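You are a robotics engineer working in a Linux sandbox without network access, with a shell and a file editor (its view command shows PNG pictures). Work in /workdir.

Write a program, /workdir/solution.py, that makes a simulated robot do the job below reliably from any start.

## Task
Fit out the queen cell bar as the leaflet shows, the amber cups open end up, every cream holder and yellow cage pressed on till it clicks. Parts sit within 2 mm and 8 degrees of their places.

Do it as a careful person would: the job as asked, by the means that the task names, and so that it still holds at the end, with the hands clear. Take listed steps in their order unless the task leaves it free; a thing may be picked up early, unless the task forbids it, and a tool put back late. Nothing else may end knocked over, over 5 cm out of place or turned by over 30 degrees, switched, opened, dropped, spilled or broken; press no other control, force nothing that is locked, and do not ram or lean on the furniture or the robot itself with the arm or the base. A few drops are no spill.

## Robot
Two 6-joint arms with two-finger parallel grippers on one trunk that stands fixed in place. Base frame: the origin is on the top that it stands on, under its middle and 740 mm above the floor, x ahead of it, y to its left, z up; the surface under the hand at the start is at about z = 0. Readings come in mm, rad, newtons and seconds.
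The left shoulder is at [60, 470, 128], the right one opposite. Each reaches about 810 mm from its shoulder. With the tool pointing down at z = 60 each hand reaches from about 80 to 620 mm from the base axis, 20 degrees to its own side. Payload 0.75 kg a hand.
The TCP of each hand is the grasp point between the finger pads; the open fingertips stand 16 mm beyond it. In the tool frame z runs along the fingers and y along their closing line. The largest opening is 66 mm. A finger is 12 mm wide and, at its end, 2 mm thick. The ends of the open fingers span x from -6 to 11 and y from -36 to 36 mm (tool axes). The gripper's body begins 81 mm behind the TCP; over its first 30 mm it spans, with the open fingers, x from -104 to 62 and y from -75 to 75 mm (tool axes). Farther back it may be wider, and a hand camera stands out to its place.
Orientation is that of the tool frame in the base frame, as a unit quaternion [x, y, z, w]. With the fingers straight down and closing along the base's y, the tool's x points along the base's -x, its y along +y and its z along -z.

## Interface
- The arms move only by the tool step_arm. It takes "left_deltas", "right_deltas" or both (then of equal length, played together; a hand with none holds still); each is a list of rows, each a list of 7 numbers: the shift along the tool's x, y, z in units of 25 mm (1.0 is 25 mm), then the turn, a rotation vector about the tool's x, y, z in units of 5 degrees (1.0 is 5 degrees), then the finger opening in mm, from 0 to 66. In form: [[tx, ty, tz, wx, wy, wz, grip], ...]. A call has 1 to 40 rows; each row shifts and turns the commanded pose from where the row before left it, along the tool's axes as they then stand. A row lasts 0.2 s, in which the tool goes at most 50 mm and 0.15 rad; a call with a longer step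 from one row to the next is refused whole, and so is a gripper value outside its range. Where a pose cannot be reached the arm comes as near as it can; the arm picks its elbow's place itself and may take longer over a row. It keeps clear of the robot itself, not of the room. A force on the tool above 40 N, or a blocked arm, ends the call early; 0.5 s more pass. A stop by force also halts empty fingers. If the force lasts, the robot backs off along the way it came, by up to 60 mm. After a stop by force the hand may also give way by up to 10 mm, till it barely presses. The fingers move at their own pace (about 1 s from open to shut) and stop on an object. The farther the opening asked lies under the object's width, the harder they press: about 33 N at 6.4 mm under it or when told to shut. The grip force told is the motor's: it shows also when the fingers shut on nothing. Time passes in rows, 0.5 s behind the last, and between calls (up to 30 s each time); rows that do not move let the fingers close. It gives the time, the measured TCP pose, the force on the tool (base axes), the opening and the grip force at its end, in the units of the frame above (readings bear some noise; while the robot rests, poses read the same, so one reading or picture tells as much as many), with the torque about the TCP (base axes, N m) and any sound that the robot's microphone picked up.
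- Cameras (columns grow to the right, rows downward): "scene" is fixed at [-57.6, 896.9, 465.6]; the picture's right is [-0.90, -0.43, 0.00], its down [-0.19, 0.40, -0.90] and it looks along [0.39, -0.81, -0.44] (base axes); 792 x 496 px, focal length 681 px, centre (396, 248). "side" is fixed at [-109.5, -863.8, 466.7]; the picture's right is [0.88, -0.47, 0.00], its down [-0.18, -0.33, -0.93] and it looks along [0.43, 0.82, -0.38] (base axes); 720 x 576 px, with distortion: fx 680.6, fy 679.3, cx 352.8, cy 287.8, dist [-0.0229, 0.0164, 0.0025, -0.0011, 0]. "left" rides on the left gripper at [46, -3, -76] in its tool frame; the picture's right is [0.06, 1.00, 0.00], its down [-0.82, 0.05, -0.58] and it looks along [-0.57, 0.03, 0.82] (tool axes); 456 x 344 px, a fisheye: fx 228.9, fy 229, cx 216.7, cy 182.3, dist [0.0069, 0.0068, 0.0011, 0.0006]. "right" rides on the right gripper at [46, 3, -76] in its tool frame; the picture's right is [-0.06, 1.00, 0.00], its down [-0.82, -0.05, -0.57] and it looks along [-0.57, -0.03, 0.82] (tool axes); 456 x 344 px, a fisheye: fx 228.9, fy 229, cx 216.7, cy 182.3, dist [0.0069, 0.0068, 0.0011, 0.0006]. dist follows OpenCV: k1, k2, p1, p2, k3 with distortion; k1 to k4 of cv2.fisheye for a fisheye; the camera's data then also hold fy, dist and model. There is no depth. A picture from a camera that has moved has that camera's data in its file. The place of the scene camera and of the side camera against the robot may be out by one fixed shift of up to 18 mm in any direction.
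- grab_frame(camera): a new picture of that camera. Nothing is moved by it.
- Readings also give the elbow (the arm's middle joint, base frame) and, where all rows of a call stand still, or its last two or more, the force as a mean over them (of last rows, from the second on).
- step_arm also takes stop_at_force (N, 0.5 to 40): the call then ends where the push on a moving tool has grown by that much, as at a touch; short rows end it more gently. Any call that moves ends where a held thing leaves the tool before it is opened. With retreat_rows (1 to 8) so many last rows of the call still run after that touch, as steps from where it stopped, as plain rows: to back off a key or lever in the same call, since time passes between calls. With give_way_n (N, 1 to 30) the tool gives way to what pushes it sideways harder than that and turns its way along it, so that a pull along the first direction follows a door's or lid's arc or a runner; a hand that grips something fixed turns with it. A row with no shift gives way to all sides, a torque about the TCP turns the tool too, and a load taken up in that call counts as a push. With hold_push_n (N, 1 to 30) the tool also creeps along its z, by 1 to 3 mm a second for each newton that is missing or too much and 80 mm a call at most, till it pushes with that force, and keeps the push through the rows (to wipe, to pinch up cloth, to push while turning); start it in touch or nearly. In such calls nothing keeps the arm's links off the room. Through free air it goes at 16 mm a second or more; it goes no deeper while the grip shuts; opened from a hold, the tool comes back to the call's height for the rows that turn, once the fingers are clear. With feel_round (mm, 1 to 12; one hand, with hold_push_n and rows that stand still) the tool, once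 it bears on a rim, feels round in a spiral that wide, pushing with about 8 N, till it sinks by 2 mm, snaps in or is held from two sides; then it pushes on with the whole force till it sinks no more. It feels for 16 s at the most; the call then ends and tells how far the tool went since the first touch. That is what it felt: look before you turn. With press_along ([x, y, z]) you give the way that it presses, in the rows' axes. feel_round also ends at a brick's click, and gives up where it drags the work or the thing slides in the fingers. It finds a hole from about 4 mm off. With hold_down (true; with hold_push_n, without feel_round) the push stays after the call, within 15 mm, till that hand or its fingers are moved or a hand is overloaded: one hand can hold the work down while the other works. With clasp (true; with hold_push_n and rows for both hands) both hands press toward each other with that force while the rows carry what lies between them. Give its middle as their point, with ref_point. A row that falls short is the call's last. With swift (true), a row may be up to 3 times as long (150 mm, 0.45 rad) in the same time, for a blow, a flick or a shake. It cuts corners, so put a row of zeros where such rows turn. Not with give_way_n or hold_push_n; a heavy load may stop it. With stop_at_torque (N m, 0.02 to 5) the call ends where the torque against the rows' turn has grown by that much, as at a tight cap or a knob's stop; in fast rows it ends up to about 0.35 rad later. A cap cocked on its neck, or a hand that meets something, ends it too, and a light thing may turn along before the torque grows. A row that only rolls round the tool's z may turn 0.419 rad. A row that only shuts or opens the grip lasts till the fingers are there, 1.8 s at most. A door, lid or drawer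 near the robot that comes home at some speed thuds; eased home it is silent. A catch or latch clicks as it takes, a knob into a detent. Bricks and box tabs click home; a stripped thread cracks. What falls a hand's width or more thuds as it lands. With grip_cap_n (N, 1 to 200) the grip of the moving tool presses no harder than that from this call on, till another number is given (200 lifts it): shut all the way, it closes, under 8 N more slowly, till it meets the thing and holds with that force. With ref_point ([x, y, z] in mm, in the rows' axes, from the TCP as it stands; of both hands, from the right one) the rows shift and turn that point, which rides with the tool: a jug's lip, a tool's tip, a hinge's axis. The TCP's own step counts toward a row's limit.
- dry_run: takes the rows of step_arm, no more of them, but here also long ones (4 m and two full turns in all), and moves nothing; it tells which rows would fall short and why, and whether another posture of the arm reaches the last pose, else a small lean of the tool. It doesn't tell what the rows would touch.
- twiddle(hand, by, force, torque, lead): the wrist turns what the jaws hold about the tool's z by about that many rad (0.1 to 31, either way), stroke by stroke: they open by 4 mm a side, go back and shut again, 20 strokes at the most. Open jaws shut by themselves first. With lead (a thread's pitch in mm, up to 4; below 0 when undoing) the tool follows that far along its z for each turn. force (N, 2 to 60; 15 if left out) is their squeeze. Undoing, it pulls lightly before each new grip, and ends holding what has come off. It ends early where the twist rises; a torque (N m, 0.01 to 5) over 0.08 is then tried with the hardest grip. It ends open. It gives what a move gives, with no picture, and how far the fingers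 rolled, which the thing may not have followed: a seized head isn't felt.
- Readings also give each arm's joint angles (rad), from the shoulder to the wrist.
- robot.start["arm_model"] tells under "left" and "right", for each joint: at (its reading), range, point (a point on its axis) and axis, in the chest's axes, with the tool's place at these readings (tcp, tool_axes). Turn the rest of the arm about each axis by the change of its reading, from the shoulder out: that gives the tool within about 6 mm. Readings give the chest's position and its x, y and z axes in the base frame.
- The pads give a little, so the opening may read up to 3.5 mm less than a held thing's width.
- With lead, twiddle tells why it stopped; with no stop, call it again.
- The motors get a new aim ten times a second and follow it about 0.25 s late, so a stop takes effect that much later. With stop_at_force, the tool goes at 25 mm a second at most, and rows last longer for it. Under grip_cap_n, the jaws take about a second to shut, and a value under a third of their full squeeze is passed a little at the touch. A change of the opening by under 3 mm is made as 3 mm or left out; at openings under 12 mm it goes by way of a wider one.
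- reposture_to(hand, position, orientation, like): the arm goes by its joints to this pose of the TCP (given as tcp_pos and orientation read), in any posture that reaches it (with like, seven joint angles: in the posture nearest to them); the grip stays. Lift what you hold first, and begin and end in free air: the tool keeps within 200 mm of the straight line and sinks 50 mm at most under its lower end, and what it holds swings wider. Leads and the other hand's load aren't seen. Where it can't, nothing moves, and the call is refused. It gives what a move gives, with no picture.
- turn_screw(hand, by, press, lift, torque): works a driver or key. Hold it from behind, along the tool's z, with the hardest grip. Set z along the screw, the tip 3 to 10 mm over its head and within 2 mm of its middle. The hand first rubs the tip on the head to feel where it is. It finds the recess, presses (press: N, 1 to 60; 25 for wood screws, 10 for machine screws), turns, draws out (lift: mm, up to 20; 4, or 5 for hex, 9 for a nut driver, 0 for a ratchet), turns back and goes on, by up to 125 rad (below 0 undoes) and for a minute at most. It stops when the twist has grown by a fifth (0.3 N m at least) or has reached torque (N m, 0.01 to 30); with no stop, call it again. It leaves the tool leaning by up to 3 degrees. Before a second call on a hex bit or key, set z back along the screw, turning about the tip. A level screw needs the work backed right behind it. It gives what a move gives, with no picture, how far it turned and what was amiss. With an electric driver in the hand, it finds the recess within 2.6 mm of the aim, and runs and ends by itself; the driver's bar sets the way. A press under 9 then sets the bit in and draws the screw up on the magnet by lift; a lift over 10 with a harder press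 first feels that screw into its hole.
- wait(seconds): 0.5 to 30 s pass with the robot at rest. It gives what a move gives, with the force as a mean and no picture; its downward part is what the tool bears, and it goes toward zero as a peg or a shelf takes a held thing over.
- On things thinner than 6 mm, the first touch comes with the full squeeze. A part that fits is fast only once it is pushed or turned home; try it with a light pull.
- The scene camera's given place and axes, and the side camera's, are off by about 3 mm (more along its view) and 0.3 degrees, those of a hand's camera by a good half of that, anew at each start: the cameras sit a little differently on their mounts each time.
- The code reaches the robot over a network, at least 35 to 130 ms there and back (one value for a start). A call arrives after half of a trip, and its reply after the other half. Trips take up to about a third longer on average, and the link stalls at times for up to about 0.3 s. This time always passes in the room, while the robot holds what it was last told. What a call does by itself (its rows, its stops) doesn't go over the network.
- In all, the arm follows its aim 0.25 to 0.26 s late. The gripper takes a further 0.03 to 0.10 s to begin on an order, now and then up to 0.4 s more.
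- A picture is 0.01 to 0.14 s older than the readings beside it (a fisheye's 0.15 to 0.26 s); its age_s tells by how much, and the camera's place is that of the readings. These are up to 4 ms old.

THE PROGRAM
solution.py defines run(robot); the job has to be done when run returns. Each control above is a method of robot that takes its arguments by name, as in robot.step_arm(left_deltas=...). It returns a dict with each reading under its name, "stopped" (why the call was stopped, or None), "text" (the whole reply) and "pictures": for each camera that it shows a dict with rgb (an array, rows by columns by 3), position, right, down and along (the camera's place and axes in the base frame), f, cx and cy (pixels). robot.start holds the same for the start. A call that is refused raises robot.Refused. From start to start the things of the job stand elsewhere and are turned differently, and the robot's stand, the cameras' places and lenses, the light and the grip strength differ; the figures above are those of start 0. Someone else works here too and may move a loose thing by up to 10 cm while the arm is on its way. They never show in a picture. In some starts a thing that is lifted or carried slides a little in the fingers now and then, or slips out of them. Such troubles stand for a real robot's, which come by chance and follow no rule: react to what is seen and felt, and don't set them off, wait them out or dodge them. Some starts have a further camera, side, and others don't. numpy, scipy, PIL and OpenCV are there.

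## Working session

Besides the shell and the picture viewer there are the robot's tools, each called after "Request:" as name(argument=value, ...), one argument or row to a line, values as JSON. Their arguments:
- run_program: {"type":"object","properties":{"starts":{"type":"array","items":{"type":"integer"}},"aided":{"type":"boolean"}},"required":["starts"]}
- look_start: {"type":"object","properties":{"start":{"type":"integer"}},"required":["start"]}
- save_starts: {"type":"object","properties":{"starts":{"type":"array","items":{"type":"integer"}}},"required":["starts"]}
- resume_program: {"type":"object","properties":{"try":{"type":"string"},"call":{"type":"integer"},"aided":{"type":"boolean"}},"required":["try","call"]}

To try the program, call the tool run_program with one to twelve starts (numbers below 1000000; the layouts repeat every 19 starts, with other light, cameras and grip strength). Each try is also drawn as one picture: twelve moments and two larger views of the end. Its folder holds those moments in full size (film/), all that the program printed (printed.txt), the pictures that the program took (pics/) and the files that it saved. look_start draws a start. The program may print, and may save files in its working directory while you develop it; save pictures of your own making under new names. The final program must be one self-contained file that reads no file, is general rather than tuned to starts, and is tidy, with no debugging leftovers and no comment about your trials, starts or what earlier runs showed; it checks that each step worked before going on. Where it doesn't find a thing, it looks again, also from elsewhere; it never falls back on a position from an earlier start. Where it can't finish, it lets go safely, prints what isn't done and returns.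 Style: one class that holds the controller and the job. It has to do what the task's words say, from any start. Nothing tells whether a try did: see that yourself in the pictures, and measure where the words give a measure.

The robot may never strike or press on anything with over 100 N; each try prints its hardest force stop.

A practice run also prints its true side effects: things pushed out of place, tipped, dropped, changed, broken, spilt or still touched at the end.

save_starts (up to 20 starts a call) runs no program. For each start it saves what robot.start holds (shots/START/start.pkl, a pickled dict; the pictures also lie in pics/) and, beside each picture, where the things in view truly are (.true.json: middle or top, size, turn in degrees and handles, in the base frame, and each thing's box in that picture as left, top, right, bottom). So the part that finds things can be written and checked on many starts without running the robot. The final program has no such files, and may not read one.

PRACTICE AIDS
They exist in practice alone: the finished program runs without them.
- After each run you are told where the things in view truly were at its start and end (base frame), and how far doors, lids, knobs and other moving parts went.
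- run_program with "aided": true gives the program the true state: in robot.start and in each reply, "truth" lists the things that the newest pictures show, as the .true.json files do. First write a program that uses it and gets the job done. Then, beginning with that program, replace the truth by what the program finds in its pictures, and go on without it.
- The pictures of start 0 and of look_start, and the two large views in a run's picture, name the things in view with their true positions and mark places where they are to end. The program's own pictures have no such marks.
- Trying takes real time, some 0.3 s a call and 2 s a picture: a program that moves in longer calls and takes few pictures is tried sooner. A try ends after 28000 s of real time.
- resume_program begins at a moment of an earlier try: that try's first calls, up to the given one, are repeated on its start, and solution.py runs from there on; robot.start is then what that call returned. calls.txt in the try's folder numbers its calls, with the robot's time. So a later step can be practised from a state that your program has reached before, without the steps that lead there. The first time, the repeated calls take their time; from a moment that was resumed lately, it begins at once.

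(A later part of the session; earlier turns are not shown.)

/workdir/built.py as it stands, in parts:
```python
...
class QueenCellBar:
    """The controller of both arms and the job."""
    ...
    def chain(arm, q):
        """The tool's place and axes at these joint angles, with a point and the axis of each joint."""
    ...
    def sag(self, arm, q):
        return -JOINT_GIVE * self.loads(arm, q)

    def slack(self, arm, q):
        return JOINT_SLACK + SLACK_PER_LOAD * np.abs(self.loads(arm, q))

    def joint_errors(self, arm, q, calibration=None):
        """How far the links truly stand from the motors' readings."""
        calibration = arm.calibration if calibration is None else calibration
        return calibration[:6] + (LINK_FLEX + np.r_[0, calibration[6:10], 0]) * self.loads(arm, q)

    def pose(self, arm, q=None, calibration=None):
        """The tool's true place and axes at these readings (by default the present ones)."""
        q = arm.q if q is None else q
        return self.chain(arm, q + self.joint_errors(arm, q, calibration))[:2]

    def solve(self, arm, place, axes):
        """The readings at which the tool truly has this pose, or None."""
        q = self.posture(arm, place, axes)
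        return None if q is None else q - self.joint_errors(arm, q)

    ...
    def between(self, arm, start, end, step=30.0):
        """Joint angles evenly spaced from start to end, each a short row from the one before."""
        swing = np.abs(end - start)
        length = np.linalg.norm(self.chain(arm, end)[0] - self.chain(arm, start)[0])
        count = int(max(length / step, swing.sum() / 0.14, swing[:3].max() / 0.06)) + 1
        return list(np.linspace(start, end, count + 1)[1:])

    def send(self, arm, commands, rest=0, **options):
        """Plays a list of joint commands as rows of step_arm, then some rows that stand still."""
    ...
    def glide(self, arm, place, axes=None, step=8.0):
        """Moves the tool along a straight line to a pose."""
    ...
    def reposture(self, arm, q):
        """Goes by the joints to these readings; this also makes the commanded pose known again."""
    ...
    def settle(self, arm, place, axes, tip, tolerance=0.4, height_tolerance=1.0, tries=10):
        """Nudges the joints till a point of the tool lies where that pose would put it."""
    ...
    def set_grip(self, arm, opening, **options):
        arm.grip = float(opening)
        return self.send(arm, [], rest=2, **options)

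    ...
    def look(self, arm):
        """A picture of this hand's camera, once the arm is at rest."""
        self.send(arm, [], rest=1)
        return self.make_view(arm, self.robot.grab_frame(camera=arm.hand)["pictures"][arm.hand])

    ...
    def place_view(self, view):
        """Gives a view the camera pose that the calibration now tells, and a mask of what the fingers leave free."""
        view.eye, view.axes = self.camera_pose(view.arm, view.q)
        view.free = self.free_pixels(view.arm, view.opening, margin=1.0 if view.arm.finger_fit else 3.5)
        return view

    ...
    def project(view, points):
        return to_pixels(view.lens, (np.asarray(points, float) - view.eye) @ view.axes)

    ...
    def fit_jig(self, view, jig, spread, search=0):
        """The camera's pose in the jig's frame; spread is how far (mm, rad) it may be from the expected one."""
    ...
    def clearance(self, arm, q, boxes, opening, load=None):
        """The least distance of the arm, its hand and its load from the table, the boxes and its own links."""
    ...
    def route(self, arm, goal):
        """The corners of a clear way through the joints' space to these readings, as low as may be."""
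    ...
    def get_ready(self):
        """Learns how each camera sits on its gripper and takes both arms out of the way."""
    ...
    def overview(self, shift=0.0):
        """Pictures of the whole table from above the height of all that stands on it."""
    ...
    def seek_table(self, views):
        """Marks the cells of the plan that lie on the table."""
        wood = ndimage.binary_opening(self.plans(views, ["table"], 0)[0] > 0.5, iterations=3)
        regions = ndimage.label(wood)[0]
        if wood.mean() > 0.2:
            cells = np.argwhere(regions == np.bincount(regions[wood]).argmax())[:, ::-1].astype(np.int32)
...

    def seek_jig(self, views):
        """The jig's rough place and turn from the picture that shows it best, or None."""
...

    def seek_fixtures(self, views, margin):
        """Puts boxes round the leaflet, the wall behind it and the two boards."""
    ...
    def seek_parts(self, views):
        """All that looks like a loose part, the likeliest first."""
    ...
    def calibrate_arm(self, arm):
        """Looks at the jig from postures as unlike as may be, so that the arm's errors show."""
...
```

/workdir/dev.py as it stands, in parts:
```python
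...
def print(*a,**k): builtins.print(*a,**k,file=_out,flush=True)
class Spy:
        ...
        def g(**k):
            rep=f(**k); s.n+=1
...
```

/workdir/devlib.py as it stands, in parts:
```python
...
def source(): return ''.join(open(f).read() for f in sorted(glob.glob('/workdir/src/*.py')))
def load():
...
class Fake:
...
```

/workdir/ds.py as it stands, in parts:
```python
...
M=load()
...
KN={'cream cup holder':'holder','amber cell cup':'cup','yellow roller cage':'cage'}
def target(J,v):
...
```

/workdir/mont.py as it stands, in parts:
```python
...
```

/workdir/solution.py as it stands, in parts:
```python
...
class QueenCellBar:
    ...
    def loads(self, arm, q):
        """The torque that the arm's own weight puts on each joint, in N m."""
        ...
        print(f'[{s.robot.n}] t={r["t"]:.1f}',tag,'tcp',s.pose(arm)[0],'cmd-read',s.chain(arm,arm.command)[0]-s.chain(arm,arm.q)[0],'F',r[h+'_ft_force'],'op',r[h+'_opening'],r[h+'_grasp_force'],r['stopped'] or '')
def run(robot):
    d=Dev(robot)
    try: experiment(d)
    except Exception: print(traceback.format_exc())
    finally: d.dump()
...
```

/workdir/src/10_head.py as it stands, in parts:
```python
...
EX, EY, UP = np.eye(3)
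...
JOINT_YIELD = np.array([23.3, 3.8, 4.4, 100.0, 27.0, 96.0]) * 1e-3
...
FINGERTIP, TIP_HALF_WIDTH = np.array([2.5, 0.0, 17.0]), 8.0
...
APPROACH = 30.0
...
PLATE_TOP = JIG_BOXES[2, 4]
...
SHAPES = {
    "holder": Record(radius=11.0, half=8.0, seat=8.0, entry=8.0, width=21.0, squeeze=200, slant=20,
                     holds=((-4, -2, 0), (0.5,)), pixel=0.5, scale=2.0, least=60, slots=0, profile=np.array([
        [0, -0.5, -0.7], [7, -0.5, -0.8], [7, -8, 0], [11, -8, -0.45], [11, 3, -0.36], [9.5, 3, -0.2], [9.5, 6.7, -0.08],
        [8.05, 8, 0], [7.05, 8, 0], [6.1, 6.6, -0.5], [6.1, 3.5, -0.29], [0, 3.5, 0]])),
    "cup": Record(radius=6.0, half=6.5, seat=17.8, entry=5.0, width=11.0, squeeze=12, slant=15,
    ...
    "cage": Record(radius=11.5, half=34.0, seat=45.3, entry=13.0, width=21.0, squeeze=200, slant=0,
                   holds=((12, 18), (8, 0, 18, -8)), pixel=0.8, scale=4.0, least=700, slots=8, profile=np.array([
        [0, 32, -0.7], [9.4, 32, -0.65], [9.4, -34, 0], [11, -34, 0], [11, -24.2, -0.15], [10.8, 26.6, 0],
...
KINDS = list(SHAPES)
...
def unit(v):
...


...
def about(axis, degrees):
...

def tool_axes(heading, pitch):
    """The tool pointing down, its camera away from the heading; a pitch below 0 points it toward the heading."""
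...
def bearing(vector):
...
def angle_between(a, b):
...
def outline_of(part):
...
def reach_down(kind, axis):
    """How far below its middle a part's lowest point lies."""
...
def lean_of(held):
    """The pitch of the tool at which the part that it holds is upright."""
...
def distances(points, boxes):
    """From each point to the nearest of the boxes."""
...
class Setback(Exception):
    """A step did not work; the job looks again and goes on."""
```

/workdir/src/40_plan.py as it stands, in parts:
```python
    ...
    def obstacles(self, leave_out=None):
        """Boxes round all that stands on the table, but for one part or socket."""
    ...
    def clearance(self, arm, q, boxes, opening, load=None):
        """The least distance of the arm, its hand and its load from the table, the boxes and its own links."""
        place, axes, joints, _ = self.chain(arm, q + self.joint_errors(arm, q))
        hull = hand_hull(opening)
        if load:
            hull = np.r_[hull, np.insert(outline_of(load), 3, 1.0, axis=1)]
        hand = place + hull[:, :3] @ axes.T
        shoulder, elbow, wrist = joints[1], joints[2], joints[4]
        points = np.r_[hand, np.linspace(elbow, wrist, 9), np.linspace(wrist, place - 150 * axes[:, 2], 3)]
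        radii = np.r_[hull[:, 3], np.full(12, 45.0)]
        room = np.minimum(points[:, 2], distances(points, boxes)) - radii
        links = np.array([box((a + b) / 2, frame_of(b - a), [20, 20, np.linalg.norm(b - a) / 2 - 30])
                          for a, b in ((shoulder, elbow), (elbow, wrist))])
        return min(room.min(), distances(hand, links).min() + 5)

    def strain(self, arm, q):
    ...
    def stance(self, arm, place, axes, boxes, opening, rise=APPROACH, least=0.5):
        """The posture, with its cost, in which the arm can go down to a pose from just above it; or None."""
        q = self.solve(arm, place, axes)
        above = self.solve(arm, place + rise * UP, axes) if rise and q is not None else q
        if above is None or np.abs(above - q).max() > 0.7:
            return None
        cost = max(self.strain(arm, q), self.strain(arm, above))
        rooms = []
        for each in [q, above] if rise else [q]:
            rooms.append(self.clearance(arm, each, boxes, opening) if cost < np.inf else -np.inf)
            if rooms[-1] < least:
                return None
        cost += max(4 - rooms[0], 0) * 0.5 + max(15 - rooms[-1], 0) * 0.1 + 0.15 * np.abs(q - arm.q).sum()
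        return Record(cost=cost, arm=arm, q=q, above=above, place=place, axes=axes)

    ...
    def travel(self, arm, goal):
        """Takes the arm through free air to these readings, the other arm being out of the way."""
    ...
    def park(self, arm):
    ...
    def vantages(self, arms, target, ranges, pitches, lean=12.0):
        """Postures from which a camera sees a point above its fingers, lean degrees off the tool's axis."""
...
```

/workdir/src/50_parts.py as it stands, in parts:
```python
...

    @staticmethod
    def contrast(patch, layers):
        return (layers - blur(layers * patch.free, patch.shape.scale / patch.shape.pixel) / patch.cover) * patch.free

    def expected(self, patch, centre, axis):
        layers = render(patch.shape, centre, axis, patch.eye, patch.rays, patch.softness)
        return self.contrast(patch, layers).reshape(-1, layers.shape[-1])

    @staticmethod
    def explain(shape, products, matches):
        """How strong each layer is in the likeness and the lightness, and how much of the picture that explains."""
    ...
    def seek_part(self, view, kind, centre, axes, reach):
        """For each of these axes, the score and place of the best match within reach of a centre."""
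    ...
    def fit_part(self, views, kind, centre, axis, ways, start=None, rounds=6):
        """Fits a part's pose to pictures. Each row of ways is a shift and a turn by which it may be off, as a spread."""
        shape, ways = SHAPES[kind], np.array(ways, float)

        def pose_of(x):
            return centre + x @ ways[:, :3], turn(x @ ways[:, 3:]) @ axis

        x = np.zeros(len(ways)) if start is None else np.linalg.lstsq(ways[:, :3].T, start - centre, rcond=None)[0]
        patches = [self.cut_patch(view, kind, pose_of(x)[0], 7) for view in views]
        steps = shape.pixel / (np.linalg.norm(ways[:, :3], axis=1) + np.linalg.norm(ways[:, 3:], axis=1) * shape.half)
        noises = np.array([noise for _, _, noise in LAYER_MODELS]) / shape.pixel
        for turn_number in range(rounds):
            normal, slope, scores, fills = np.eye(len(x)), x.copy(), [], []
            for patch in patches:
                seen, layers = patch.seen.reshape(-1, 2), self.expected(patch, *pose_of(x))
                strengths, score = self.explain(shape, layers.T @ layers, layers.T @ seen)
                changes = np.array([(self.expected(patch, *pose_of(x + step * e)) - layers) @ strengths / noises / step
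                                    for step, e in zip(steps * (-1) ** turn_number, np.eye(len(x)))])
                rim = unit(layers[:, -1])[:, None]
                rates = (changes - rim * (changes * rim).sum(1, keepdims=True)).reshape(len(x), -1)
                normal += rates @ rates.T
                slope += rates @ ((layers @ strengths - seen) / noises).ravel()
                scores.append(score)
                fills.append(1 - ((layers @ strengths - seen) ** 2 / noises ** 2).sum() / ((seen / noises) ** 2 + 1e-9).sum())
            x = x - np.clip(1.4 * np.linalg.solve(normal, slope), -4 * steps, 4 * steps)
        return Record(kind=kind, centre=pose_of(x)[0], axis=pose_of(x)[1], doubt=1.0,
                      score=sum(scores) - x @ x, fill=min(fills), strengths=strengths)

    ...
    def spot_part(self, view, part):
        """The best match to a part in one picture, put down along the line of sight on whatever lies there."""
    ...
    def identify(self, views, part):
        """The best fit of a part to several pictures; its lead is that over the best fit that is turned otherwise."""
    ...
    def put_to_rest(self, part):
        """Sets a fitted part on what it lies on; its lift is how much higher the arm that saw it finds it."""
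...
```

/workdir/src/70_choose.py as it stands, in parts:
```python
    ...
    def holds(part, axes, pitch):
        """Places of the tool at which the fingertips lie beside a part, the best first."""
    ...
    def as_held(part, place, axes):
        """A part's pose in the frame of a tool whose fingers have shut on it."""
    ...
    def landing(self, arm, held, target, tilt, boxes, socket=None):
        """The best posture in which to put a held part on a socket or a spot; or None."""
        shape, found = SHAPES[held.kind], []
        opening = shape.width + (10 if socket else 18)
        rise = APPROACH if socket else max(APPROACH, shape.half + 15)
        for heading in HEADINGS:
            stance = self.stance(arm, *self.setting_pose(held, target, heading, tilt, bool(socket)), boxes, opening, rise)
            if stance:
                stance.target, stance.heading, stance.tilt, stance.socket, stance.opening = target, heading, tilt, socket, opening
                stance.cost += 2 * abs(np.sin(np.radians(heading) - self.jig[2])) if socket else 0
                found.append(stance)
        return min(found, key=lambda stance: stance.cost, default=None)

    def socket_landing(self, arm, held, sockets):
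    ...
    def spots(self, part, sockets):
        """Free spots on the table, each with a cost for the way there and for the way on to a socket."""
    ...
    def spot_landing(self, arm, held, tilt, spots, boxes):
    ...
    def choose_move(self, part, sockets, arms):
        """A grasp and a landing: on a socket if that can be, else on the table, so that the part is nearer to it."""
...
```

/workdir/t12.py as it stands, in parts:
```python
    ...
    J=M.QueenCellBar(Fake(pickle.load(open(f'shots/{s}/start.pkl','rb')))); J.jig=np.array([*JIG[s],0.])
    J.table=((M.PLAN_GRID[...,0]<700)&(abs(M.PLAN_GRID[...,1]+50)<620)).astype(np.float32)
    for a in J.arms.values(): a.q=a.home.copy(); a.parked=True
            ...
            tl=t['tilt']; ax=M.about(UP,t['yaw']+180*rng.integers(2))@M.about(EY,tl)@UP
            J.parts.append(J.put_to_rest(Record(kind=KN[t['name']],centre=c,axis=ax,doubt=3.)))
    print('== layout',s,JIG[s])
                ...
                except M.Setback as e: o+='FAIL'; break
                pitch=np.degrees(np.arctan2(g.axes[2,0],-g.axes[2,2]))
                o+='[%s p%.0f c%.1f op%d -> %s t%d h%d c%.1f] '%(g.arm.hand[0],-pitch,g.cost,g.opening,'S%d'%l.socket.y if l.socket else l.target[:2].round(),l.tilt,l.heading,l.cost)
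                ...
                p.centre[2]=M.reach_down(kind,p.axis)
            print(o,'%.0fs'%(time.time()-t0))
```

```bash
cd /workdir; python3 - <<'E'
p='src/10_head.py'; s=open(p).read()
s=s.replace("(8, 0, 18, -8))","(8, 0, 18, -8, -18, 26, -26))")
open(p,'w').write(s)
p='src/70_choose.py'; s=open(p).read()
s=s.replace('''                stance.cost += 2 * abs(np.sin(np.radians(heading) - self.jig[2])) if socket else 0
                found.append(stance)
        return min(found, key=lambda stance: stance.cost, default=None)
''','''                if socket:
                    stance.cost += 2 * abs(np.sin(np.radians(heading) - self.jig[2]))
                else:
                    stance.cost += self.regrasp_cost(self.as_set_down(held, stance.place, stance.axes), boxes)
                found.append(stance)
        return min(found, key=lambda stance: stance.cost, default=None)

    def regrasp_cost(self, part, boxes):
        """The cost of the grasp that a part asks for next: from above if it stands, aslant if it lies."""
        for heading, pitch in ((0, 0), (60, 0), (-60, 0)) if part.axis[2] else ((bearing(part.axis), 35),):
            axes = tool_axes(heading, pitch)
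            place, opening = self.holds(part, axes, pitch)[0], SHAPES[part.kind].width + 16
            stances = [self.stance(arm, place, axes, boxes, opening) for arm in self.arms.values()]
            if any(stances):
                return min(stance.cost for stance in stances if stance)
        return 15.0
''')
s=s.replace('''    @staticmethod
    def setting_pose(''','''    @staticmethod
    def as_set_down(held, place, axes):
        """Where a part comes to rest when a tool in this pose lets it go just over the table."""
        axis = axes @ held.axis
        axis = unit(axis * ([0, 0, 1] if abs(axis[2]) > 0.7 else [1, 1, 0]))
        centre = np.r_[(place + axes @ held.centre)[:2], reach_down(held.kind, axis)]
        return Record(kind=held.kind, centre=centre, axis=axis, doubt=4.0, score=1.0)

    @staticmethod
    def setting_pose(''')
open(p,'w').write(s)
E
cat > src/80_handle.py <<'E'

    # ------------------------------------------------------------------ handling a part

    def examine(self, part, arms):
        """Measures a part from close by: from above, then aslant till it is plain which way it lies."""
        shape, views, fit = SHAPES[part.kind], [], part

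        def cost(stance):
            if not views:
                return stance.cost + 0.05 * stance.distance + 0.02 * abs(stance.pitch) + stance.arm.parked
            apart = min(angle_between(stance.sight, fit.centre - view.eye) for view in views)
            return (stance.cost + 0.05 * stance.distance + 0.3 * abs(apart - 42)
                    - 12 * abs(stance.sight[:2] @ fit.axis[:2]))

        for _ in range(4):
            stances = self.vantages(arms, fit.centre, (150, 180, 230), (-15, -30, -45, 25) if views else (0, -20, 15, -40))
            if not stances:
                raise Setback(f"a {part.kind} cannot be looked at")
            stance = min(stances, key=cost)
            arms, stance.arm.grip = [stance.arm], 66.0
            self.travel(stance.arm, stance.q)
            views.append(self.look(stance.arm))
            if len(views) == 1:
                fit = self.spot_part(views[0], part)
                continue
            fit = self.identify(views, fit)
            if fit.score < shape.least:
                raise Setback(f"no {part.kind} is where one seemed to be")
            if fit.lead > 40 + 0.04 * fit.score:
                break
        known = min((each for each in self.parts if each.kind == part.kind),
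                    key=lambda each: np.linalg.norm(each.centre - fit.centre))
        vars(known).update(vars(self.put_to_rest(fit)), seen_by=arms[0])
        return known

    def refit(self, view, kind, centre, axis, ways):
        """Fits a part anew in one picture; it may have shifted a little since it was measured."""
        start = self.seek_part(view, kind, centre, [axis], 7)[0][1]
        sight = unit(centre - view.eye)
        across = np.array(ways)[:, :3] @ (np.eye(3) - np.outer(sight, sight))
        amounts = np.linalg.solve(across @ across.T + 0.25 * np.eye(len(ways)), across @ (start - centre))
        return self.fit_part([view], kind, centre, axis, ways, amounts)

    def check_grip(self, arm):
        if abs(self.opening(arm) - SHAPES[arm.held.kind].width) > 3.5:
            kind, arm.held = arm.held.kind, None
            raise Setback(f"the {kind} is not in the fingers")

    def measure_held(self, arm, held, across, along, swing):
        """Finds how the part sits in the fingers, given how far (mm, rad) it may be from an earlier estimate."""
        view = self.look(arm)
        self.check_grip(arm)
        place, axes = self.pose(arm, view.q)
        x, y, z = axes.T
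        lever = axes @ (held.centre - FINGERTIP + 5 * UP)
        ways = [[*x * across, 0, 0, 0], [*y * 0.5, 0, 0, 0], [*z * along, 0, 0, 0], [*np.cross(y, lever) * swing, *y * swing]]
        fit = self.refit(view, held.kind, place + axes @ held.centre, axes @ held.axis, ways)
        arm.held = Record(kind=held.kind, centre=(fit.centre - place) @ axes, axis=fit.axis @ axes)
        self.note("held", arm, held, fit)
        return view

    def lower(self, arm, place, axes, gap, tip=FINGERTIP):
        """Lines the tool up some way over a pose, then goes straight down to it."""
        self.glide(arm, place + gap * UP, axes)
        self.settle(arm, place + gap * UP, axes, tip, 0.7, 2.0, tries=6)
        self.glide(arm, place + UP, axes, step=5)
        self.settle(arm, place, axes, tip, 1.0, 0.8, tries=3)

    def rise(self, arm, height):
        self.glide(arm, self.pose(arm)[0] + height * UP)

    def pick(self, part, grasp):
        """Takes hold of a part, after a last look at it from between the fingers."""
        arm, shape = grasp.arm, SHAPES[part.kind]
        arm.grip = grasp.opening
        self.travel(arm, grasp.above)
        ways = [[4, 0, 0, 0, 0, 0], [0, 4, 0, 0, 0, 0], [0, 0, 0, 0, 0, 0.1]]
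        fit = self.refit(self.look(arm), part.kind, part.centre + part.lift * UP, part.axis, ways)
        self.note("pregrasp", arm, part, fit)
        if fit.score < shape.least / 6:
            raise Setback(f"the {part.kind} is no longer there")
        swing = about(UP, bearing(fit.axis) - bearing(part.axis) if abs(part.axis[2]) < 0.7 else 0)
        self.lower(arm, fit.centre + swing @ (grasp.place - part.centre), swing @ grasp.axes, grasp.rise - 16)
        held = self.as_held(fit, *self.pose(arm))
        self.set_grip(arm, 0, grip_cap_n=shape.squeeze)
        self.parts = [each for each in self.parts if each is not part]
        arm.held = held
        self.check_grip(arm)
        self.rise(arm, grasp.rise)
        self.measure_held(arm, held, 2.5, 1.0, 0.05)

    def release(self, arm, opening, height):
        self.set_grip(arm, opening)
        arm.held = None
        self.rise(arm, height)

    def set_down(self, arm, landing, lift):
        """Puts the held part on a spot of the table."""
        self.travel(arm, landing.above)
        self.measure_held(arm, arm.held, 1.5, 1.5, 0.08)
        place, axes = self.setting_pose(arm.held, landing.target + lift * UP, landing.heading, landing.tilt, False)
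        self.lower(arm, place, axes, 8)
        self.parts.append(self.as_set_down(arm.held, *self.pose(arm)))
        self.note("down", arm, arm.held, self.parts[-1])
        self.release(arm, landing.opening, landing.rise)

    def seat_as_seen(self, view, socket, kind):
        """Where a part belongs on a socket, as the picture shows it to the arm that took it."""
        clear = Record(**vars(view))
        if view.arm.held:
            place, axes = self.pose(view.arm, view.q)
            outline = cv2.convexHull(self.project(view, place + outline_of(view.arm.held) @ axes.T).astype(np.int32))
            covered = cv2.fillConvexPoly(np.zeros(view.free.shape, np.uint8), outline, 1)
            clear.free = view.free & ~ndimage.binary_dilation(covered, iterations=4)
        fit = self.fit_jig(clear, self.jig, (2.0, 0.01), 5)
        self.note("jig", view.arm, view, fit)
        if fit is None:
            return self.seat(socket, kind)
        return view.eye + view.axes @ fit.axes.T @ ([0, socket.y, PLATE_TOP + SHAPES[kind].seat] - fit.eye)

    def line_up(self, arm, landing, held):
        """Brings the held part just over its socket, by sight. Gives the pose that seats it, and the part's foot."""
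        shape = SHAPES[held.kind]
        for attempt in range(5):
            view = self.measure_held(arm, held, 0.7, 3.0, 0.05)
            seat = self.seat_as_seen(view, landing.socket, held.kind)
            place, axes = self.setting_pose(arm.held, seat, landing.heading, 0, True)
            foot = arm.held.centre - shape.half * arm.held.axis
            here, here_axes = self.pose(arm)
            gap = here + here_axes @ foot - place - axes @ foot
            self.note("gap", arm, seat, gap)
            if np.linalg.norm(gap[:2]) < 0.6 and gap[2] < shape.entry + 6 and attempt:
                break
            self.glide(arm, place + (shape.entry + 3.5) * UP, axes, step=5)
            self.settle(arm, place + (shape.entry + 3.5) * UP, axes, foot)
        return place, axes, foot

    def press(self, arm, place, axes, foot, force):
        """Pushes straight down with a force that grows step by step, then takes the load off again."""
        bias, goal = arm.bias.copy(), place + axes @ foot
        for push in np.arange(0, force + 1, 3):
            here, here_axes, points, joint_axes = self.chain(arm, arm.q + self.joint_errors(arm, arm.q))
            point = here + here_axes @ foot
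            q = self.solve(arm, np.r_[goal[:2], point[2] - 1] - axes @ foot, axes)
            lead = JOINT_YIELD * (np.cross(joint_axes, point - points) @ UP) * -push / 1000
            play = 0.7 * self.slack(arm, q) * np.clip((q - arm.q) / 1e-3, -1, 1)
            self.send(arm, [q + self.sag(arm, q) + bias + lead + play], rest=2)
            self.note("press", arm, push, self.pose(arm)[0] + self.pose(arm)[1] @ foot - goal)
            if self.reply[f"{arm.hand}_ft_force"][2] > 31:
                break
        self.send(arm, [arm.q + self.sag(arm, arm.q) + bias], rest=1)
        arm.bias = bias

    def put_on(self, arm, landing):
        """Fits the held part on its socket."""
        held, shape = arm.held, SHAPES[arm.held.kind]
        self.travel(arm, landing.above)
        for _ in range(3):
            place, axes, foot = self.line_up(arm, landing, held)
            clicks = self.clicks
            if held.kind == "cup":
                self.glide(arm, place, axes, step=2)
                self.note("press", arm, 0, self.pose(arm)[0] - place)
                break
            self.glide(arm, place + 6 * UP, axes, step=2)
            self.press(arm, place, axes, foot, 33)
            if self.clicks > clicks:
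                break
            self.rise(arm, shape.entry + 8)
        else:
            raise Setback(f"a {held.kind} does not click home")
        self.release(arm, landing.opening, APPROACH + shape.half / 2)
        landing.socket.stack.append(held.kind)
        self.note("seated", arm, landing.socket, self.look(arm))
E
cat > src/90_job.py <<'E'

    # ------------------------------------------------------------------ the job

    def open_sockets(self, kind):
        return [socket for socket in self.sockets if len(socket.stack) == KINDS.index(kind)]

    def misses_near(self, part):
        return sum(kind == part.kind and np.linalg.norm((place - part.centre)[:2]) < 15 for kind, place in self.misses)

    def survey(self, views, margin=2.0):
        """Finds anew what stands on the table."""
        for view in views:
            self.place_view(view)
        self.seek_fixtures(views, margin)
        self.parts = []
        for part in self.seek_parts(views):
            wanted = sum(part.kind not in socket.stack for socket in self.sockets)
            if sum(each.kind == part.kind and not self.misses_near(each) for each in self.parts) < wanted:
                self.parts.append(part)

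    def prepare(self):
        """Finds the jig, calibrates both arms on it and surveys the table."""
        self.get_ready()
        for shift in (0, -50, 50):
            views = self.overview(shift)
            self.jig = self.seek_jig(views)
            if self.jig is not None:
                break
        else:
            raise Setback("the jig was not found")
        self.seek_table(views)
        self.survey(views, margin=15.0)
        for arm in reversed(self.arms.values()):
            if not self.calibrate_arm(arm):
                raise Setback(f"the {arm.hand} arm could not be calibrated")

    def move_one(self, part):
        """Takes a part to a socket, or to a spot from which it can get there."""
        arms = list(self.arms.values())
        part = self.examine(part, arms)
        grasp, landing = self.choose_move(part, self.open_sockets(part.kind), arms)
        if grasp.arm is not part.seen_by:
            part = self.examine(part, [grasp.arm])
            grasp, landing = self.choose_move(part, self.open_sockets(part.kind), [grasp.arm])
        self.note("move", grasp.arm, part, (grasp, landing))
        self.pick(part, grasp)
        if landing.socket:
            self.put_on(grasp.arm, landing)
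        else:
            near = np.linalg.norm(landing.target - part.centre) < 150
            self.set_down(grasp.arm, landing, part.lift if near else 0.0)

    def recover(self):
        """Frees the hands after a setback, without dropping anything."""
        for arm in self.arms.values():
            if arm.parked:
                continue
            if arm.held and abs(self.opening(arm) - SHAPES[arm.held.kind].width) > 3.5:
                arm.held = None
            if not arm.held:
                self.set_grip(arm, max(self.opening(arm), 30))
            if self.pose(arm)[0][2] < 170:
                self.rise(arm, 45)
            self.reposture(arm, arm.q)
            if arm.held:
                part = self.as_set_down(arm.held, *self.pose(arm))
                lean = lean_of(arm.held)
                landing = self.spot_landing(arm, arm.held, 90 * round(lean / 90), self.spots(part, self.sockets), self.obstacles())
                self.set_down(arm, landing, 0.0)

    def fit_all(self, kind):
        """Fits parts of one kind till each socket has one."""
        stale = True
        for _ in range(30):
            if not self.open_sockets(kind):
                return
            part = None
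            try:
                if stale:
                    self.recover()
                    self.survey(self.overview())
                    stale = False
                part = min((part for part in self.parts if part.kind == kind),
                           key=lambda part: (self.misses_near(part), -part.score), default=None)
                if part is None:
                    raise Setback(f"no {kind} is to be seen")
                self.move_one(part)
            except Setback as setback:
                print(f"Looking again: {setback}.")
                stale = True
                if part:
                    self.misses.append((kind, part.centre))

    def work(self):
        self.prepare()
        for kind in KINDS:
            self.fit_all(kind)
        for arm in self.arms.values():
            self.park(arm)
E
python3 - <<'E'
p='/workdir/src/50_parts.py'; s=open(p).read()
s=s.replace("x = np.zeros(len(ways)) if start is None else np.linalg.lstsq(ways[:, :3].T, start - centre, rcond=None)[0]","x = np.zeros(len(ways)) if start is None else start")
open(p,'w').write(s)
p='/workdir/src/40_plan.py'; s=open(p).read()
s=s.replace("above=above, place=place, axes=axes)","above=above, place=place, axes=axes, rise=rise)")
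open(p,'w').write(s)
p='/workdir/t12.py'; s=open(p).read()
s=s.replace("    J.table=","    J.table=").replace("np.arctan2(g.axes[2,0],-g.axes[2,2])","np.arctan2(-g.axes[2,0],-g.axes[2,2])").replace("Record(kind=KN[t['name']],centre=c,axis=ax,doubt=3.)","Record(kind=KN[t['name']],centre=c,axis=ax,doubt=3.)")
s=s.replace("            print(o,","            if n or 'FAIL' in o: print(o,")
open(p,'w').write(s)
E
python3 t12.py '[0,1,2,3,5]' > v/1.txt & sleep 1; python3 t12.py '[8,9,10,14,16]' > v/2.txt; wait; cat v/1.txt v/2.txt | grep -v '^cage.*t90: \[[^]]*\] t0[^]]*\] \[[^]]*S' | cut -c1-260
```

```text
== layout 0 (300, 0)
cage [422.  -8.  12.] t90: [l p-15 c2.9 op37 -> [453.  87.] t-90 h-100 c4.7] [r p35 c3.9 op37 -> [453.  87.] t0 h80 c3.0] [l p0 c1.5 op37 -> S75 t0 h0 c0.5]  6s
== layout 1 (300, 0)
cage [ 200. -342.   12.] t90: [r p0 c2.2 op37 -> [ 129. -264.] t90 h-80 c4.7] [r p35 c3.3 op37 -> [ 129. -264.] t0 h-180 c3.1] [r p0 c1.4 op37 -> S25 t0 h-180 c1.0]  4s
== layout 2 (200, -150)
== layout 3 (200, -50)
cup [324.  72.   6.] t90: [l p0 c5.2 op20 -> [345. -21.] t-90 h-80 c4.3] [r p35 c3.9 op27 -> [345. -21.] t0 h100 c4.3] [r p0 c1.5 op27 -> S-75 t0 h0 c0.5]  25s
cage [ 176. -352.   12.] t90: [r p25 c2.9 op37 -> [ 210. -318.] t90 h-40 c5.9] [r p35 c3.7 op37 -> [ 345. -156.] t0 h140 c4.2] [r p0 c1.3 op37 -> S25 t0 h0 c0.6]  6s
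== layout 5 (250, -100)
cup [331.  94.   8.] t25: [l p0 c1.8 op27 -> [372.   6.] t0 h-60 c4.0] [r p0 c1.5 op27 -> S-75 t0 h0 c0.5]  6s
== layout 8 (250, -150)
holder [220. 174.   8.] t0: [l p0 c1.4 op37 -> [156.  87.] t0 h-60 c3.0] [r p0 c1.6 op37 -> S-75 t0 h0 c0.5]  4s
cage [ 338. -405.   18.] t102: [r p35 c2.4 op37 -> [ 399. -345.] t0 h100 c3.5] [r p0 c1.3 op37 -> S-25 t0 h0 c0.4]  2s
== layout 9 (160, -50)
cup [122. 195.   6.] t90: [l p0 c4.4 op20 -> [291.  33.] t-90 h80 c5.9] [l p35 c3.9 op27 -> [291.  33.] t0 h-100 c5.0] [r p0 c1.6 op27 -> S-75 t0 h0 c0.5]  21s
cage [ 246. -296.   12.] t90: [r p0 c2.2 op37 -> [ 183. -291.] t90 h-20 c4.9] [r p35 c3.8 op37 -> [ 183. -291.] t0 h160 c3.3] [r p0 c1.4 op37 -> S75 t0 h0 c0.7]  9s
== layout 10 (200, 0)
== layout 14 (250, -150)
holder [331. 122.   8.] t0: [l p0 c3.6 op37 -> [156.  87.] t0 h-60 c3.6] [r p0 c1.6 op37 -> S-75 t0 h0 c0.5]  5s
cage [ 222. -542.   18.] t102: [r p15 c1.9 op37 -> [ 291. -561.] t90 h60 c5.7] [r p25 c3.4 op37 -> [ 291. -561.] t0 h80 c3.6] [r p0 c1.4 op37 -> S-75 t0 h0 c0.4]  6s
cage [ 235. -456.   18.] t101: [r p15 c1.9 op37 -> [ 264. -507.] t90 h100 c5.3] [r p35 c3.4 op37 -> [ 264. -507.] t0 h-120 c3.0] [r p0 c1.3 op37 -> S-25 t0 h0 c0.4]  4s
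cage [ 189. -373.   12.] t90: FAIL 1s
== layout 16 (250, -100)
cup [266. 296.   6.] t90: [l p-15 c6.9 op20 -> [183. 222.] t90 h80 c4.4] [l p35 c3.3 op27 -> [183. 222.] t0 h60 c4.3] [l p0 c1.5 op27 -> S75 t0 h0 c0.6]  14s
cage [ 300. -243.   12.] t90: [r p0 c3.2 op37 -> [ 291. -345.] t-90 h0 c3.7] [r p25 c2.8 op37 -> [ 291. -345.] t0 h120 c2.8] [r p0 c1.3 op37 -> S-75 t0 h0 c0.4]  9s
cage [ 388. -246.   12.] t90: [r p0 c2.4 op37 -> [ 291. -345.] t-90 h20 c3.9] [r p25 c2.7 op37 -> [ 291. -345.] t0 h120 c2.8] [r p0 c1.3 op37 -> S25 t0 h0 c0.5]  5s
cage [ 357. -178.   12.] t90: [r p15 c3.0 op37 -> [ 372. -183.] t90 h-100 c4.2] [r p25 c3.0 op37 -> [ 372. -291.] t0 h120 c3.6] [r p0 c1.3 op37 -> S75 t0 h0 c0.6]  5s
```

```bash
cd /workdir; cat > dev.py <<'E'


# ---------------- dev helpers
import pickle, time, sys, traceback, builtins, copy
np.set_printoptions(precision=1,suppress=True,linewidth=200)
_out=open('out.txt','w')
def print(*a,**k): builtins.print(*a,**k,file=_out,flush=True)
KN={'cream cup holder':'holder','amber cell cup':'cup','yellow roller cage':'cage'}
class Spy:
    def __init__(s,robot):
        s.r=robot; s.start=robot.start
        if 'arm_model' not in s.start: s.start={**pickle.load(open('/workdir/shots/0/start.pkl','rb')),**s.start}
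        s.Refused=robot.Refused; s.n=0; s.truth=robot.start.get('truth') or []; s.t=0
    def __getattr__(s,name):
        f=getattr(s.r,name)
        def g(**k):
            rep=f(**k); s.n+=1
            if name=='grab_frame' and 'truth' in rep: s.truth=rep['truth']
            if 't' in rep: s.t=rep['t']
            for l in rep['text'].split('\n'):
                if not l.startswith(('left','right','chest','t:','taken','picture','truth','stops so')) and name!='grab_frame': print('      >>',s.n,l)
            return rep
        return g
class Dev(QueenCellBar):
    def __init__(s,robot):
        super().__init__(Spy(robot)); s.views=[]; s.snaps={}; s.presses=[]
    def look(s,arm,*a,**k):
        v=super().look(arm,*a,**k); v.index=len(s.views)
        s.views.append(dict(hand=arm.hand,q=v.q,image=v.image.astype(np.uint8),opening=v.opening,call=s.robot.n,truth=s.robot.truth,
                            cal=arm.calibration.copy(),jig=None if s.jig is None else s.jig.copy(),tag=sys._getframe(1).f_code.co_name,
                            held=copy.deepcopy(arm.held),stacks=[list(k.stack) for k in s.sockets],notes=[]))
        return v
    def dump(s):
        pickle.dump(dict(views=s.views,start={k:v for k,v in s.robot.start.items()},snaps=s.snaps,fixtures=s.fixtures,
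            lens={h:vars(a.lens) for h,a in s.arms.items() if a.lens},cal={h:a.calibration for h,a in s.arms.items()},jig=s.jig),open('log.pkl','wb'))
    def snap(s):
        s.snaps[s.robot.n]=pickle.dumps({k:v for k,v in vars(s).items() if k not in ('robot','views','snaps','jig_sightings')})
    def true(s,kind,c):
        T=[t for t in s.robot.truth if KN.get(t['name'])==kind]
        if not T: return ''
        t=min(T,key=lambda t:np.linalg.norm(np.array(t['centre'])-c))
        return 'T%s t%d d%s'%(np.array(t['centre']).astype(int),t['tilt'],c-t['centre'])
    def head(s): return '[%d v%d]'%(s.robot.n,len(s.views)-1)
    def move_one(s,part):
        s.snap(); print('\n#',s.head(),'t=%.0f'%s.robot.t,part.kind,part.centre,'%.2f'%part.score); super().move_one(part)
    def survey(s,views,*a,**k):
        super().survey(views,*a,**k); print(s.head(),'survey',list(s.fixtures),' '.join('%s%d,%d(%.2f)'%(p.kind[:2],*p.centre[:2],p.score) for p in s.parts))
    def calibrate_arm(s,arm):
        n=len(s.jig_sightings); ok=super().calibrate_arm(arm)
        print(s.head(),'cal',arm.hand,np.degrees(arm.calibration[:6]),arm.calibration[6:10]*1e3,arm.calibration[10:13],np.degrees(arm.calibration[13:]),np.array([f.misfit for f in s.jig_sightings[n:]]).round().astype(int),s.jig*[1,1,57.3]); return ok
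    def identify(s,views,part):
        f=super().identify(views,part); s.views[-1]['notes'].append(('fit',copy.deepcopy(f)))
        print(s.head(),'ident',views[0].arm.hand,f.centre,'tilt %.0f az %.0f sc %.0f lead %.0f fill %.2f'%(angle_between(f.axis,UP),bearing(f.axis),f.score,f.lead,f.fill),s.true(f.kind,f.centre)); return f
    def note(s,what,arm,a,b):
        h=s.head()
        if what!='press' and s.presses: print('   press',' '.join(s.presses)); s.presses=[]
        if what=='move':
            g,l=b; print(h,'move',arm.hand,'lift %.1f'%a.lift,'h%.0f p%.0f op%d c%.1f lean %.0f ->'%(bearing(g.axes[:,1])-90,np.degrees(np.arctan2(-g.axes[2,0],-g.axes[2,2])),g.opening,g.cost,lean_of(g.held)),
                'S%d'%l.socket.y if l.socket else l.target[:2],'h%d tilt %d c%.1f'%(l.heading,l.tilt,l.cost))
        elif what=='pregrasp':
            s.views[-1]['notes'].append(('fit',copy.deepcopy(b))); print(h,'pregrasp shift',b.centre-a.centre-a.lift*UP,'sc %.0f fill %.2f'%(b.score,b.fill),s.true(b.kind,b.centre))
        elif what=='held':
            s.views[-1]['notes'].append(('fit',copy.deepcopy(b)))
            print(h,'held',arm.held.centre,'d',arm.held.centre-a.centre,'lean %.1f/%.1f op %.1f sc %.0f fill %.2f'%(lean_of(arm.held),lean_of(a),s.opening(arm),b.score,b.fill),s.true(b.kind,b.centre))
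        elif what=='jig':
            if b is None: print(h,'jig NOFIT')
            else: s.jn='n%d sh%.2f'%(b.count,b.share)
        elif what=='gap': print(h,'   gap',b,'seat',a,getattr(s,'jn','')); s.jn=''
        elif what=='press': s.presses.append('%d:%.1f,%.1f,%.1f/%.0f%s'%(a,*b,s.reply[arm.hand+'_ft_force'][2],'!' if 'heard' in s.reply['text'] else ''))
        elif what=='down': print(h,'down',b.centre,b.axis)
        elif what=='seated': print(h,'SEATED',a.stack[-1],a.y,s.true(a.stack[-1],s.seat(a,a.stack[-1])))
        else: print(h,what,a,b)
RESUME=None
def run(robot):
    d=Dev(robot); t0=time.time()
    try:
        if RESUME:
            L=pickle.load(open(f'/workdir/runs/{RESUME[0]}/log.pkl','rb')); vars(d).update(pickle.loads(L['snaps'][RESUME[1]])); d.robot.n=RESUME[1]; d.prepare=lambda:None
        d.work()
    except Exception: print(traceback.format_exc())
    finally:
        print('END calls',d.robot.n,'views',len(d.views),'t %.0f'%d.robot.t,'real %.0f cpu %.0f'%(time.time()-t0,time.process_time()),[len(k.stack) for k in d.sockets]); d.dump()
E
cat > mk.py <<'E'
import sys
from devlib import source
d=open('/workdir/dev.py').read()
if len(sys.argv)>2: d=d.replace('RESUME=None',f'RESUME=({sys.argv[1]!r},{sys.argv[2]})')
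s=source()
if '\ndef run(robot)' in s: s=s[:s.index('\ndef run(robot)')]
open('/workdir/solution.py','w').write(s+d)
E
python3 mk.py; python3 -m pyflakes solution.py 2>/dev/null | head
```

```text
(no output)
```

Request:
run_program(
  starts=[0],
  aided=true,
)

```text
start 0: the program ran to its end; ended at 8 s after 9 calls; force stops 0; side effects: none; picture: runs/022_start0/film.png
truly, at the start (base frame, mm): amber cell cup middle [529.0, 314.0, 7.0], turned -157.0 degrees; amber cell cup middle [280.0, 326.0, 12.0], turned -144.0 degrees; amber cell cup middle [267.0, 255.0, 12.0], turned -161.0 degrees; amber cell cup middle [240.0, 212.0, 12.0], turned -100.0 degrees; cream cup holder middle [359.0, 495.0, 8.0], turned -147.0 degrees; yellow roller cage middle [276.0, -359.0, 12.0], turned 105.0 degrees; cream cup holder middle [275.0, 463.0, 8.0], turned -74.0 degrees; yellow roller cage middle [422.0, -8.0, 12.0], turned -56.0 degrees; cream cup holder middle [325.0, 227.0, 13.0], turned 38.0 degrees; yellow roller cage middle [443.0, -408.0, 12.0], turned 53.0 degrees; cream cup holder middle [414.0, -68.0, 8.0], turned 120.0 degrees; yellow roller cage middle [374.0, -464.0, 12.0], turned -100.0 degrees; green parts board middle [283.0, 281.0, 3.0], turned -100.0 degrees; leaflet middle [641.0, 43.0, 133.0], turned -99.0 degrees; peg board middle [360.0, -300.0, 11.0], turned -90.0 degrees
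truly, at the end (base frame, mm): amber cell cup middle [529.0, 314.0, 7.0], turned -157.0 degrees; amber cell cup middle [280.0, 326.0, 12.0], turned -144.0 degrees; amber cell cup middle [267.0, 255.0, 12.0], turned -161.0 degrees; amber cell cup middle [240.0, 212.0, 12.0], turned -100.0 degrees; cream cup holder middle [359.0, 495.0, 8.0], turned -147.0 degrees; yellow roller cage middle [276.0, -359.0, 12.0], turned 105.0 degrees; cream cup holder middle [275.0, 463.0, 8.0], turned -74.0 degrees; yellow roller cage middle [422.0, -8.0, 12.0], turned -56.0 degrees; cream cup holder middle [325.0, 227.0, 13.0], turned 38.0 degrees; yellow roller cage middle [443.0, -408.0, 12.0], turned 53.0 degrees; cream cup holder middle [414.0, -68.0, 8.0], turned 120.0 degrees; yellow roller cage middle [374.0, -464.0, 12.0], turned -100.0 degrees; green parts board middle [283.0, 281.0, 3.0], turned -100.0 degrees; peg board middle [360.0, -300.0, 11.0], turned -90.0 degrees; leaflet middle [641.0, 43.0, 133.0], turned -99.0 degrees
```

```bash
cd /workdir; cat runs/022_start0/out.txt
```

```text
Traceback (most recent call last):
  File "solution.py", line 1615, in run
    d.work()
    ~~~~~~^^
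  File "solution.py", line 1532, in work
    self.prepare()
    ~~~~~~~~~~~~^^
  File "solution.py", line 1460, in prepare
    self.get_ready()
    ~~~~~~~~~~~~~~^^
  File "solution.py", line 1027, in get_ready
    self.park(arm)
    ~~~~~~~~~^^^^^
  File "solution.py", line 872, in park
    self.travel(arm, arm.home)
    ~~~~~~~~~~~^^^^^^^^^^^^^^^
  File "solution.py", line 865, in travel
    corners = self.route(arm, goal)
  File "solution.py", line 857, in route
    raise Setback("no clear way was found")
<run_path>.Setback: no clear way was found

END calls 9 views 2 t 8 real 6 cpu 3 [0, 0, 0, 0]
```

```bash
cd /workdir; wc -l src/*; cat > t13.py <<'E'
from ds import *
J=M.QueenCellBar(Fake(pickle.load(open('shots/0/start.pkl','rb'))))
for a in J.arms.values():
    B=J.obstacles(); print(a.q,a.home,[round(J.clearance(a,q,B,66),1) for q in J.between(a,a.q,a.home)])
    print(J.route(a,a.home))
E
python3 t13.py; tail -5 runs/022_start0/calls.txt | cut -c1-300
```

```text
  332 src/10_head.py
  206 src/20_arm.py
  225 src/30_view.py
  123 src/40_plan.py
  129 src/50_parts.py
  112 src/60_survey.py
  136 src/70_choose.py
  174 src/80_handle.py
   99 src/90_job.py
 1536 total
[ 0.64 -0.19  1.61  0.    1.74  0.63] [ 0.23 -0.48  1.78 -0.    1.83  0.23] [np.float64(14.0), np.float64(13.2), np.float64(14.2), np.float64(15.6), np.float64(16.0), np.float64(14.0), np.float64(13.3), np.float64(13.9), np.float64(14.6), np.float64(15.1)]
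[array([ 0.23, -0.48,  1.78, -0.  ,  1.83,  0.23])]
[0.98 0.71 0.51 0.   1.95 0.97] [ 0.23 -0.48  1.78  0.    1.83  0.23] [np.float64(-2.5), np.float64(-3.7), np.float64(-5.0), np.float64(-6.0), np.float64(-3.7), np.float64(-1.4), np.float64(0.9), np.float64(1.4), np.float64(-0.2), np.float64(-0.1), np.float64(1.9), np.float64(3.8), np.float64(5.6), np.float64(7.3), np.float64(5.5), np.float64(3.8), np.float64(5.4), np.float64(7.0), np.float64(8.4), np.float64(9.8), np.float64(11.2), np.float64(10.9), np.float64(9.9), np.float64(9.8), np.float64(10.8), np.float64(12.0), np.float64(13.1), np.float64(14.1), np.float64(15.0)]
5 5.4 s step_arm
6 6.2 s reposture_to
7 7.2 s step_arm
8 7.9 s step_arm
9 8.0 s grab_frameTraceback (most recent call last):
  File "/workdir/t13.py", line 5, in <module>
    print(J.route(a,a.home))
          ~~~~~~~^^^^^^^^^^
  File "/workdir/built.py", line 857, in route
    raise Setback("no clear way was found")
built.Setback: no clear way was found
```

```bash
cd /workdir; python3 - <<'E'
p='/workdir/src/40_plan.py'; s=open(p).read()
s=s.replace("        return min(room.min(), distances(hand, links).min() + 5)\n","        return room.min() if distances(hand[hull[:, 2] > -120], links).min() > 0 else -50.0\n")
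s=s.replace('''"""The least distance of the arm, its hand and its load from the table, the boxes and its own links."""''','''"""The least distance of the arm, its hand and its load from the table and the boxes; none if it meets itself."""''')
open(p,'w').write(s)
E
python3 t13.py | cut -c1-200; python3 mk.py
```

```text
[ 0.64 -0.19  1.61  0.    1.74  0.63] [ 0.23 -0.48  1.78 -0.    1.83  0.23] [np.float64(200.5), np.float64(197.0), np.float64(193.9), np.float64(191.1), np.float64(188.5), np.float64(186.1), np.float6
[array([ 0.23, -0.48,  1.78, -0.  ,  1.83,  0.23])]
[0.98 0.71 0.51 0.   1.95 0.97] [ 0.23 -0.48  1.78  0.    1.83  0.23] [np.float64(173.4), np.float64(174.7), np.float64(176.4), np.float64(178.2), np.float64(180.4), np.float64(182.8), np.float64(185.
[array([ 0.23, -0.48,  1.78,  0.  ,  1.83,  0.23])]
```

Request:
run_program(
  starts=[0],
  aided=true,
)

```text
start 0: the program ran to its end; ended at 1580 s after 1062 calls; force stops 0; side effects: none; picture: runs/023_start0/film.png
truly, at the start (base frame, mm): amber cell cup middle [529.0, 314.0, 7.0], turned -157.0 degrees; amber cell cup middle [280.0, 326.0, 12.0], turned -144.0 degrees; amber cell cup middle [267.0, 255.0, 12.0], turned -161.0 degrees; amber cell cup middle [240.0, 212.0, 12.0], turned -100.0 degrees; cream cup holder middle [359.0, 495.0, 8.0], turned -147.0 degrees; yellow roller cage middle [276.0, -359.0, 12.0], turned 105.0 degrees; cream cup holder middle [275.0, 463.0, 8.0], turned -74.0 degrees; yellow roller cage middle [422.0, -8.0, 12.0], turned -56.0 degrees; cream cup holder middle [325.0, 227.0, 13.0], turned 38.0 degrees; yellow roller cage middle [443.0, -408.0, 12.0], turned 53.0 degrees; cream cup holder middle [414.0, -68.0, 8.0], turned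 120.0 degrees; yellow roller cage middle [374.0, -464.0, 12.0], turned -100.0 degrees; green parts board middle [283.0, 281.0, 3.0], turned -100.0 degrees; leaflet middle [641.0, 43.0, 133.0], turned -99.0 degrees; peg board middle [360.0, -300.0, 11.0], turned -90.0 degrees
truly, at the end (base frame, mm): amber cell cup middle [300.0, 75.0, 52.0], turned 121.0 degrees; amber cell cup middle [300.0, 25.0, 51.0], turned -179.0 degrees; amber cell cup middle [300.0, -25.0, 53.0], turned 151.0 degrees; amber cell cup middle [300.0, -75.0, 51.0], turned -120.0 degrees; cream cup holder middle [300.0, 25.0, 42.0], turned 94.0 degrees; yellow roller cage middle [300.0, -25.0, 79.0], turned 180.0 degrees; cream cup holder middle [300.0, -25.0, 42.0], turned -133.0 degrees; yellow roller cage middle [300.0, 75.0, 79.0], turned 165.0 degrees; cream cup holder middle [300.0, 75.0, 42.0], turned -42.0 degrees; yellow roller cage middle [300.0, -75.0, 79.0], turned -179.0 degrees; cream cup holder middle [300.0, -75.0, 42.0], turned 101.0 degrees; yellow roller cage middle [300.0, 25.0, 79.0], turned 165.0 degrees; green parts board middle [283.0, 281.0, 3.0], turned -100.0 degrees; peg board middle [360.0, -300.0, 11.0], turned -90.0 degrees
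```

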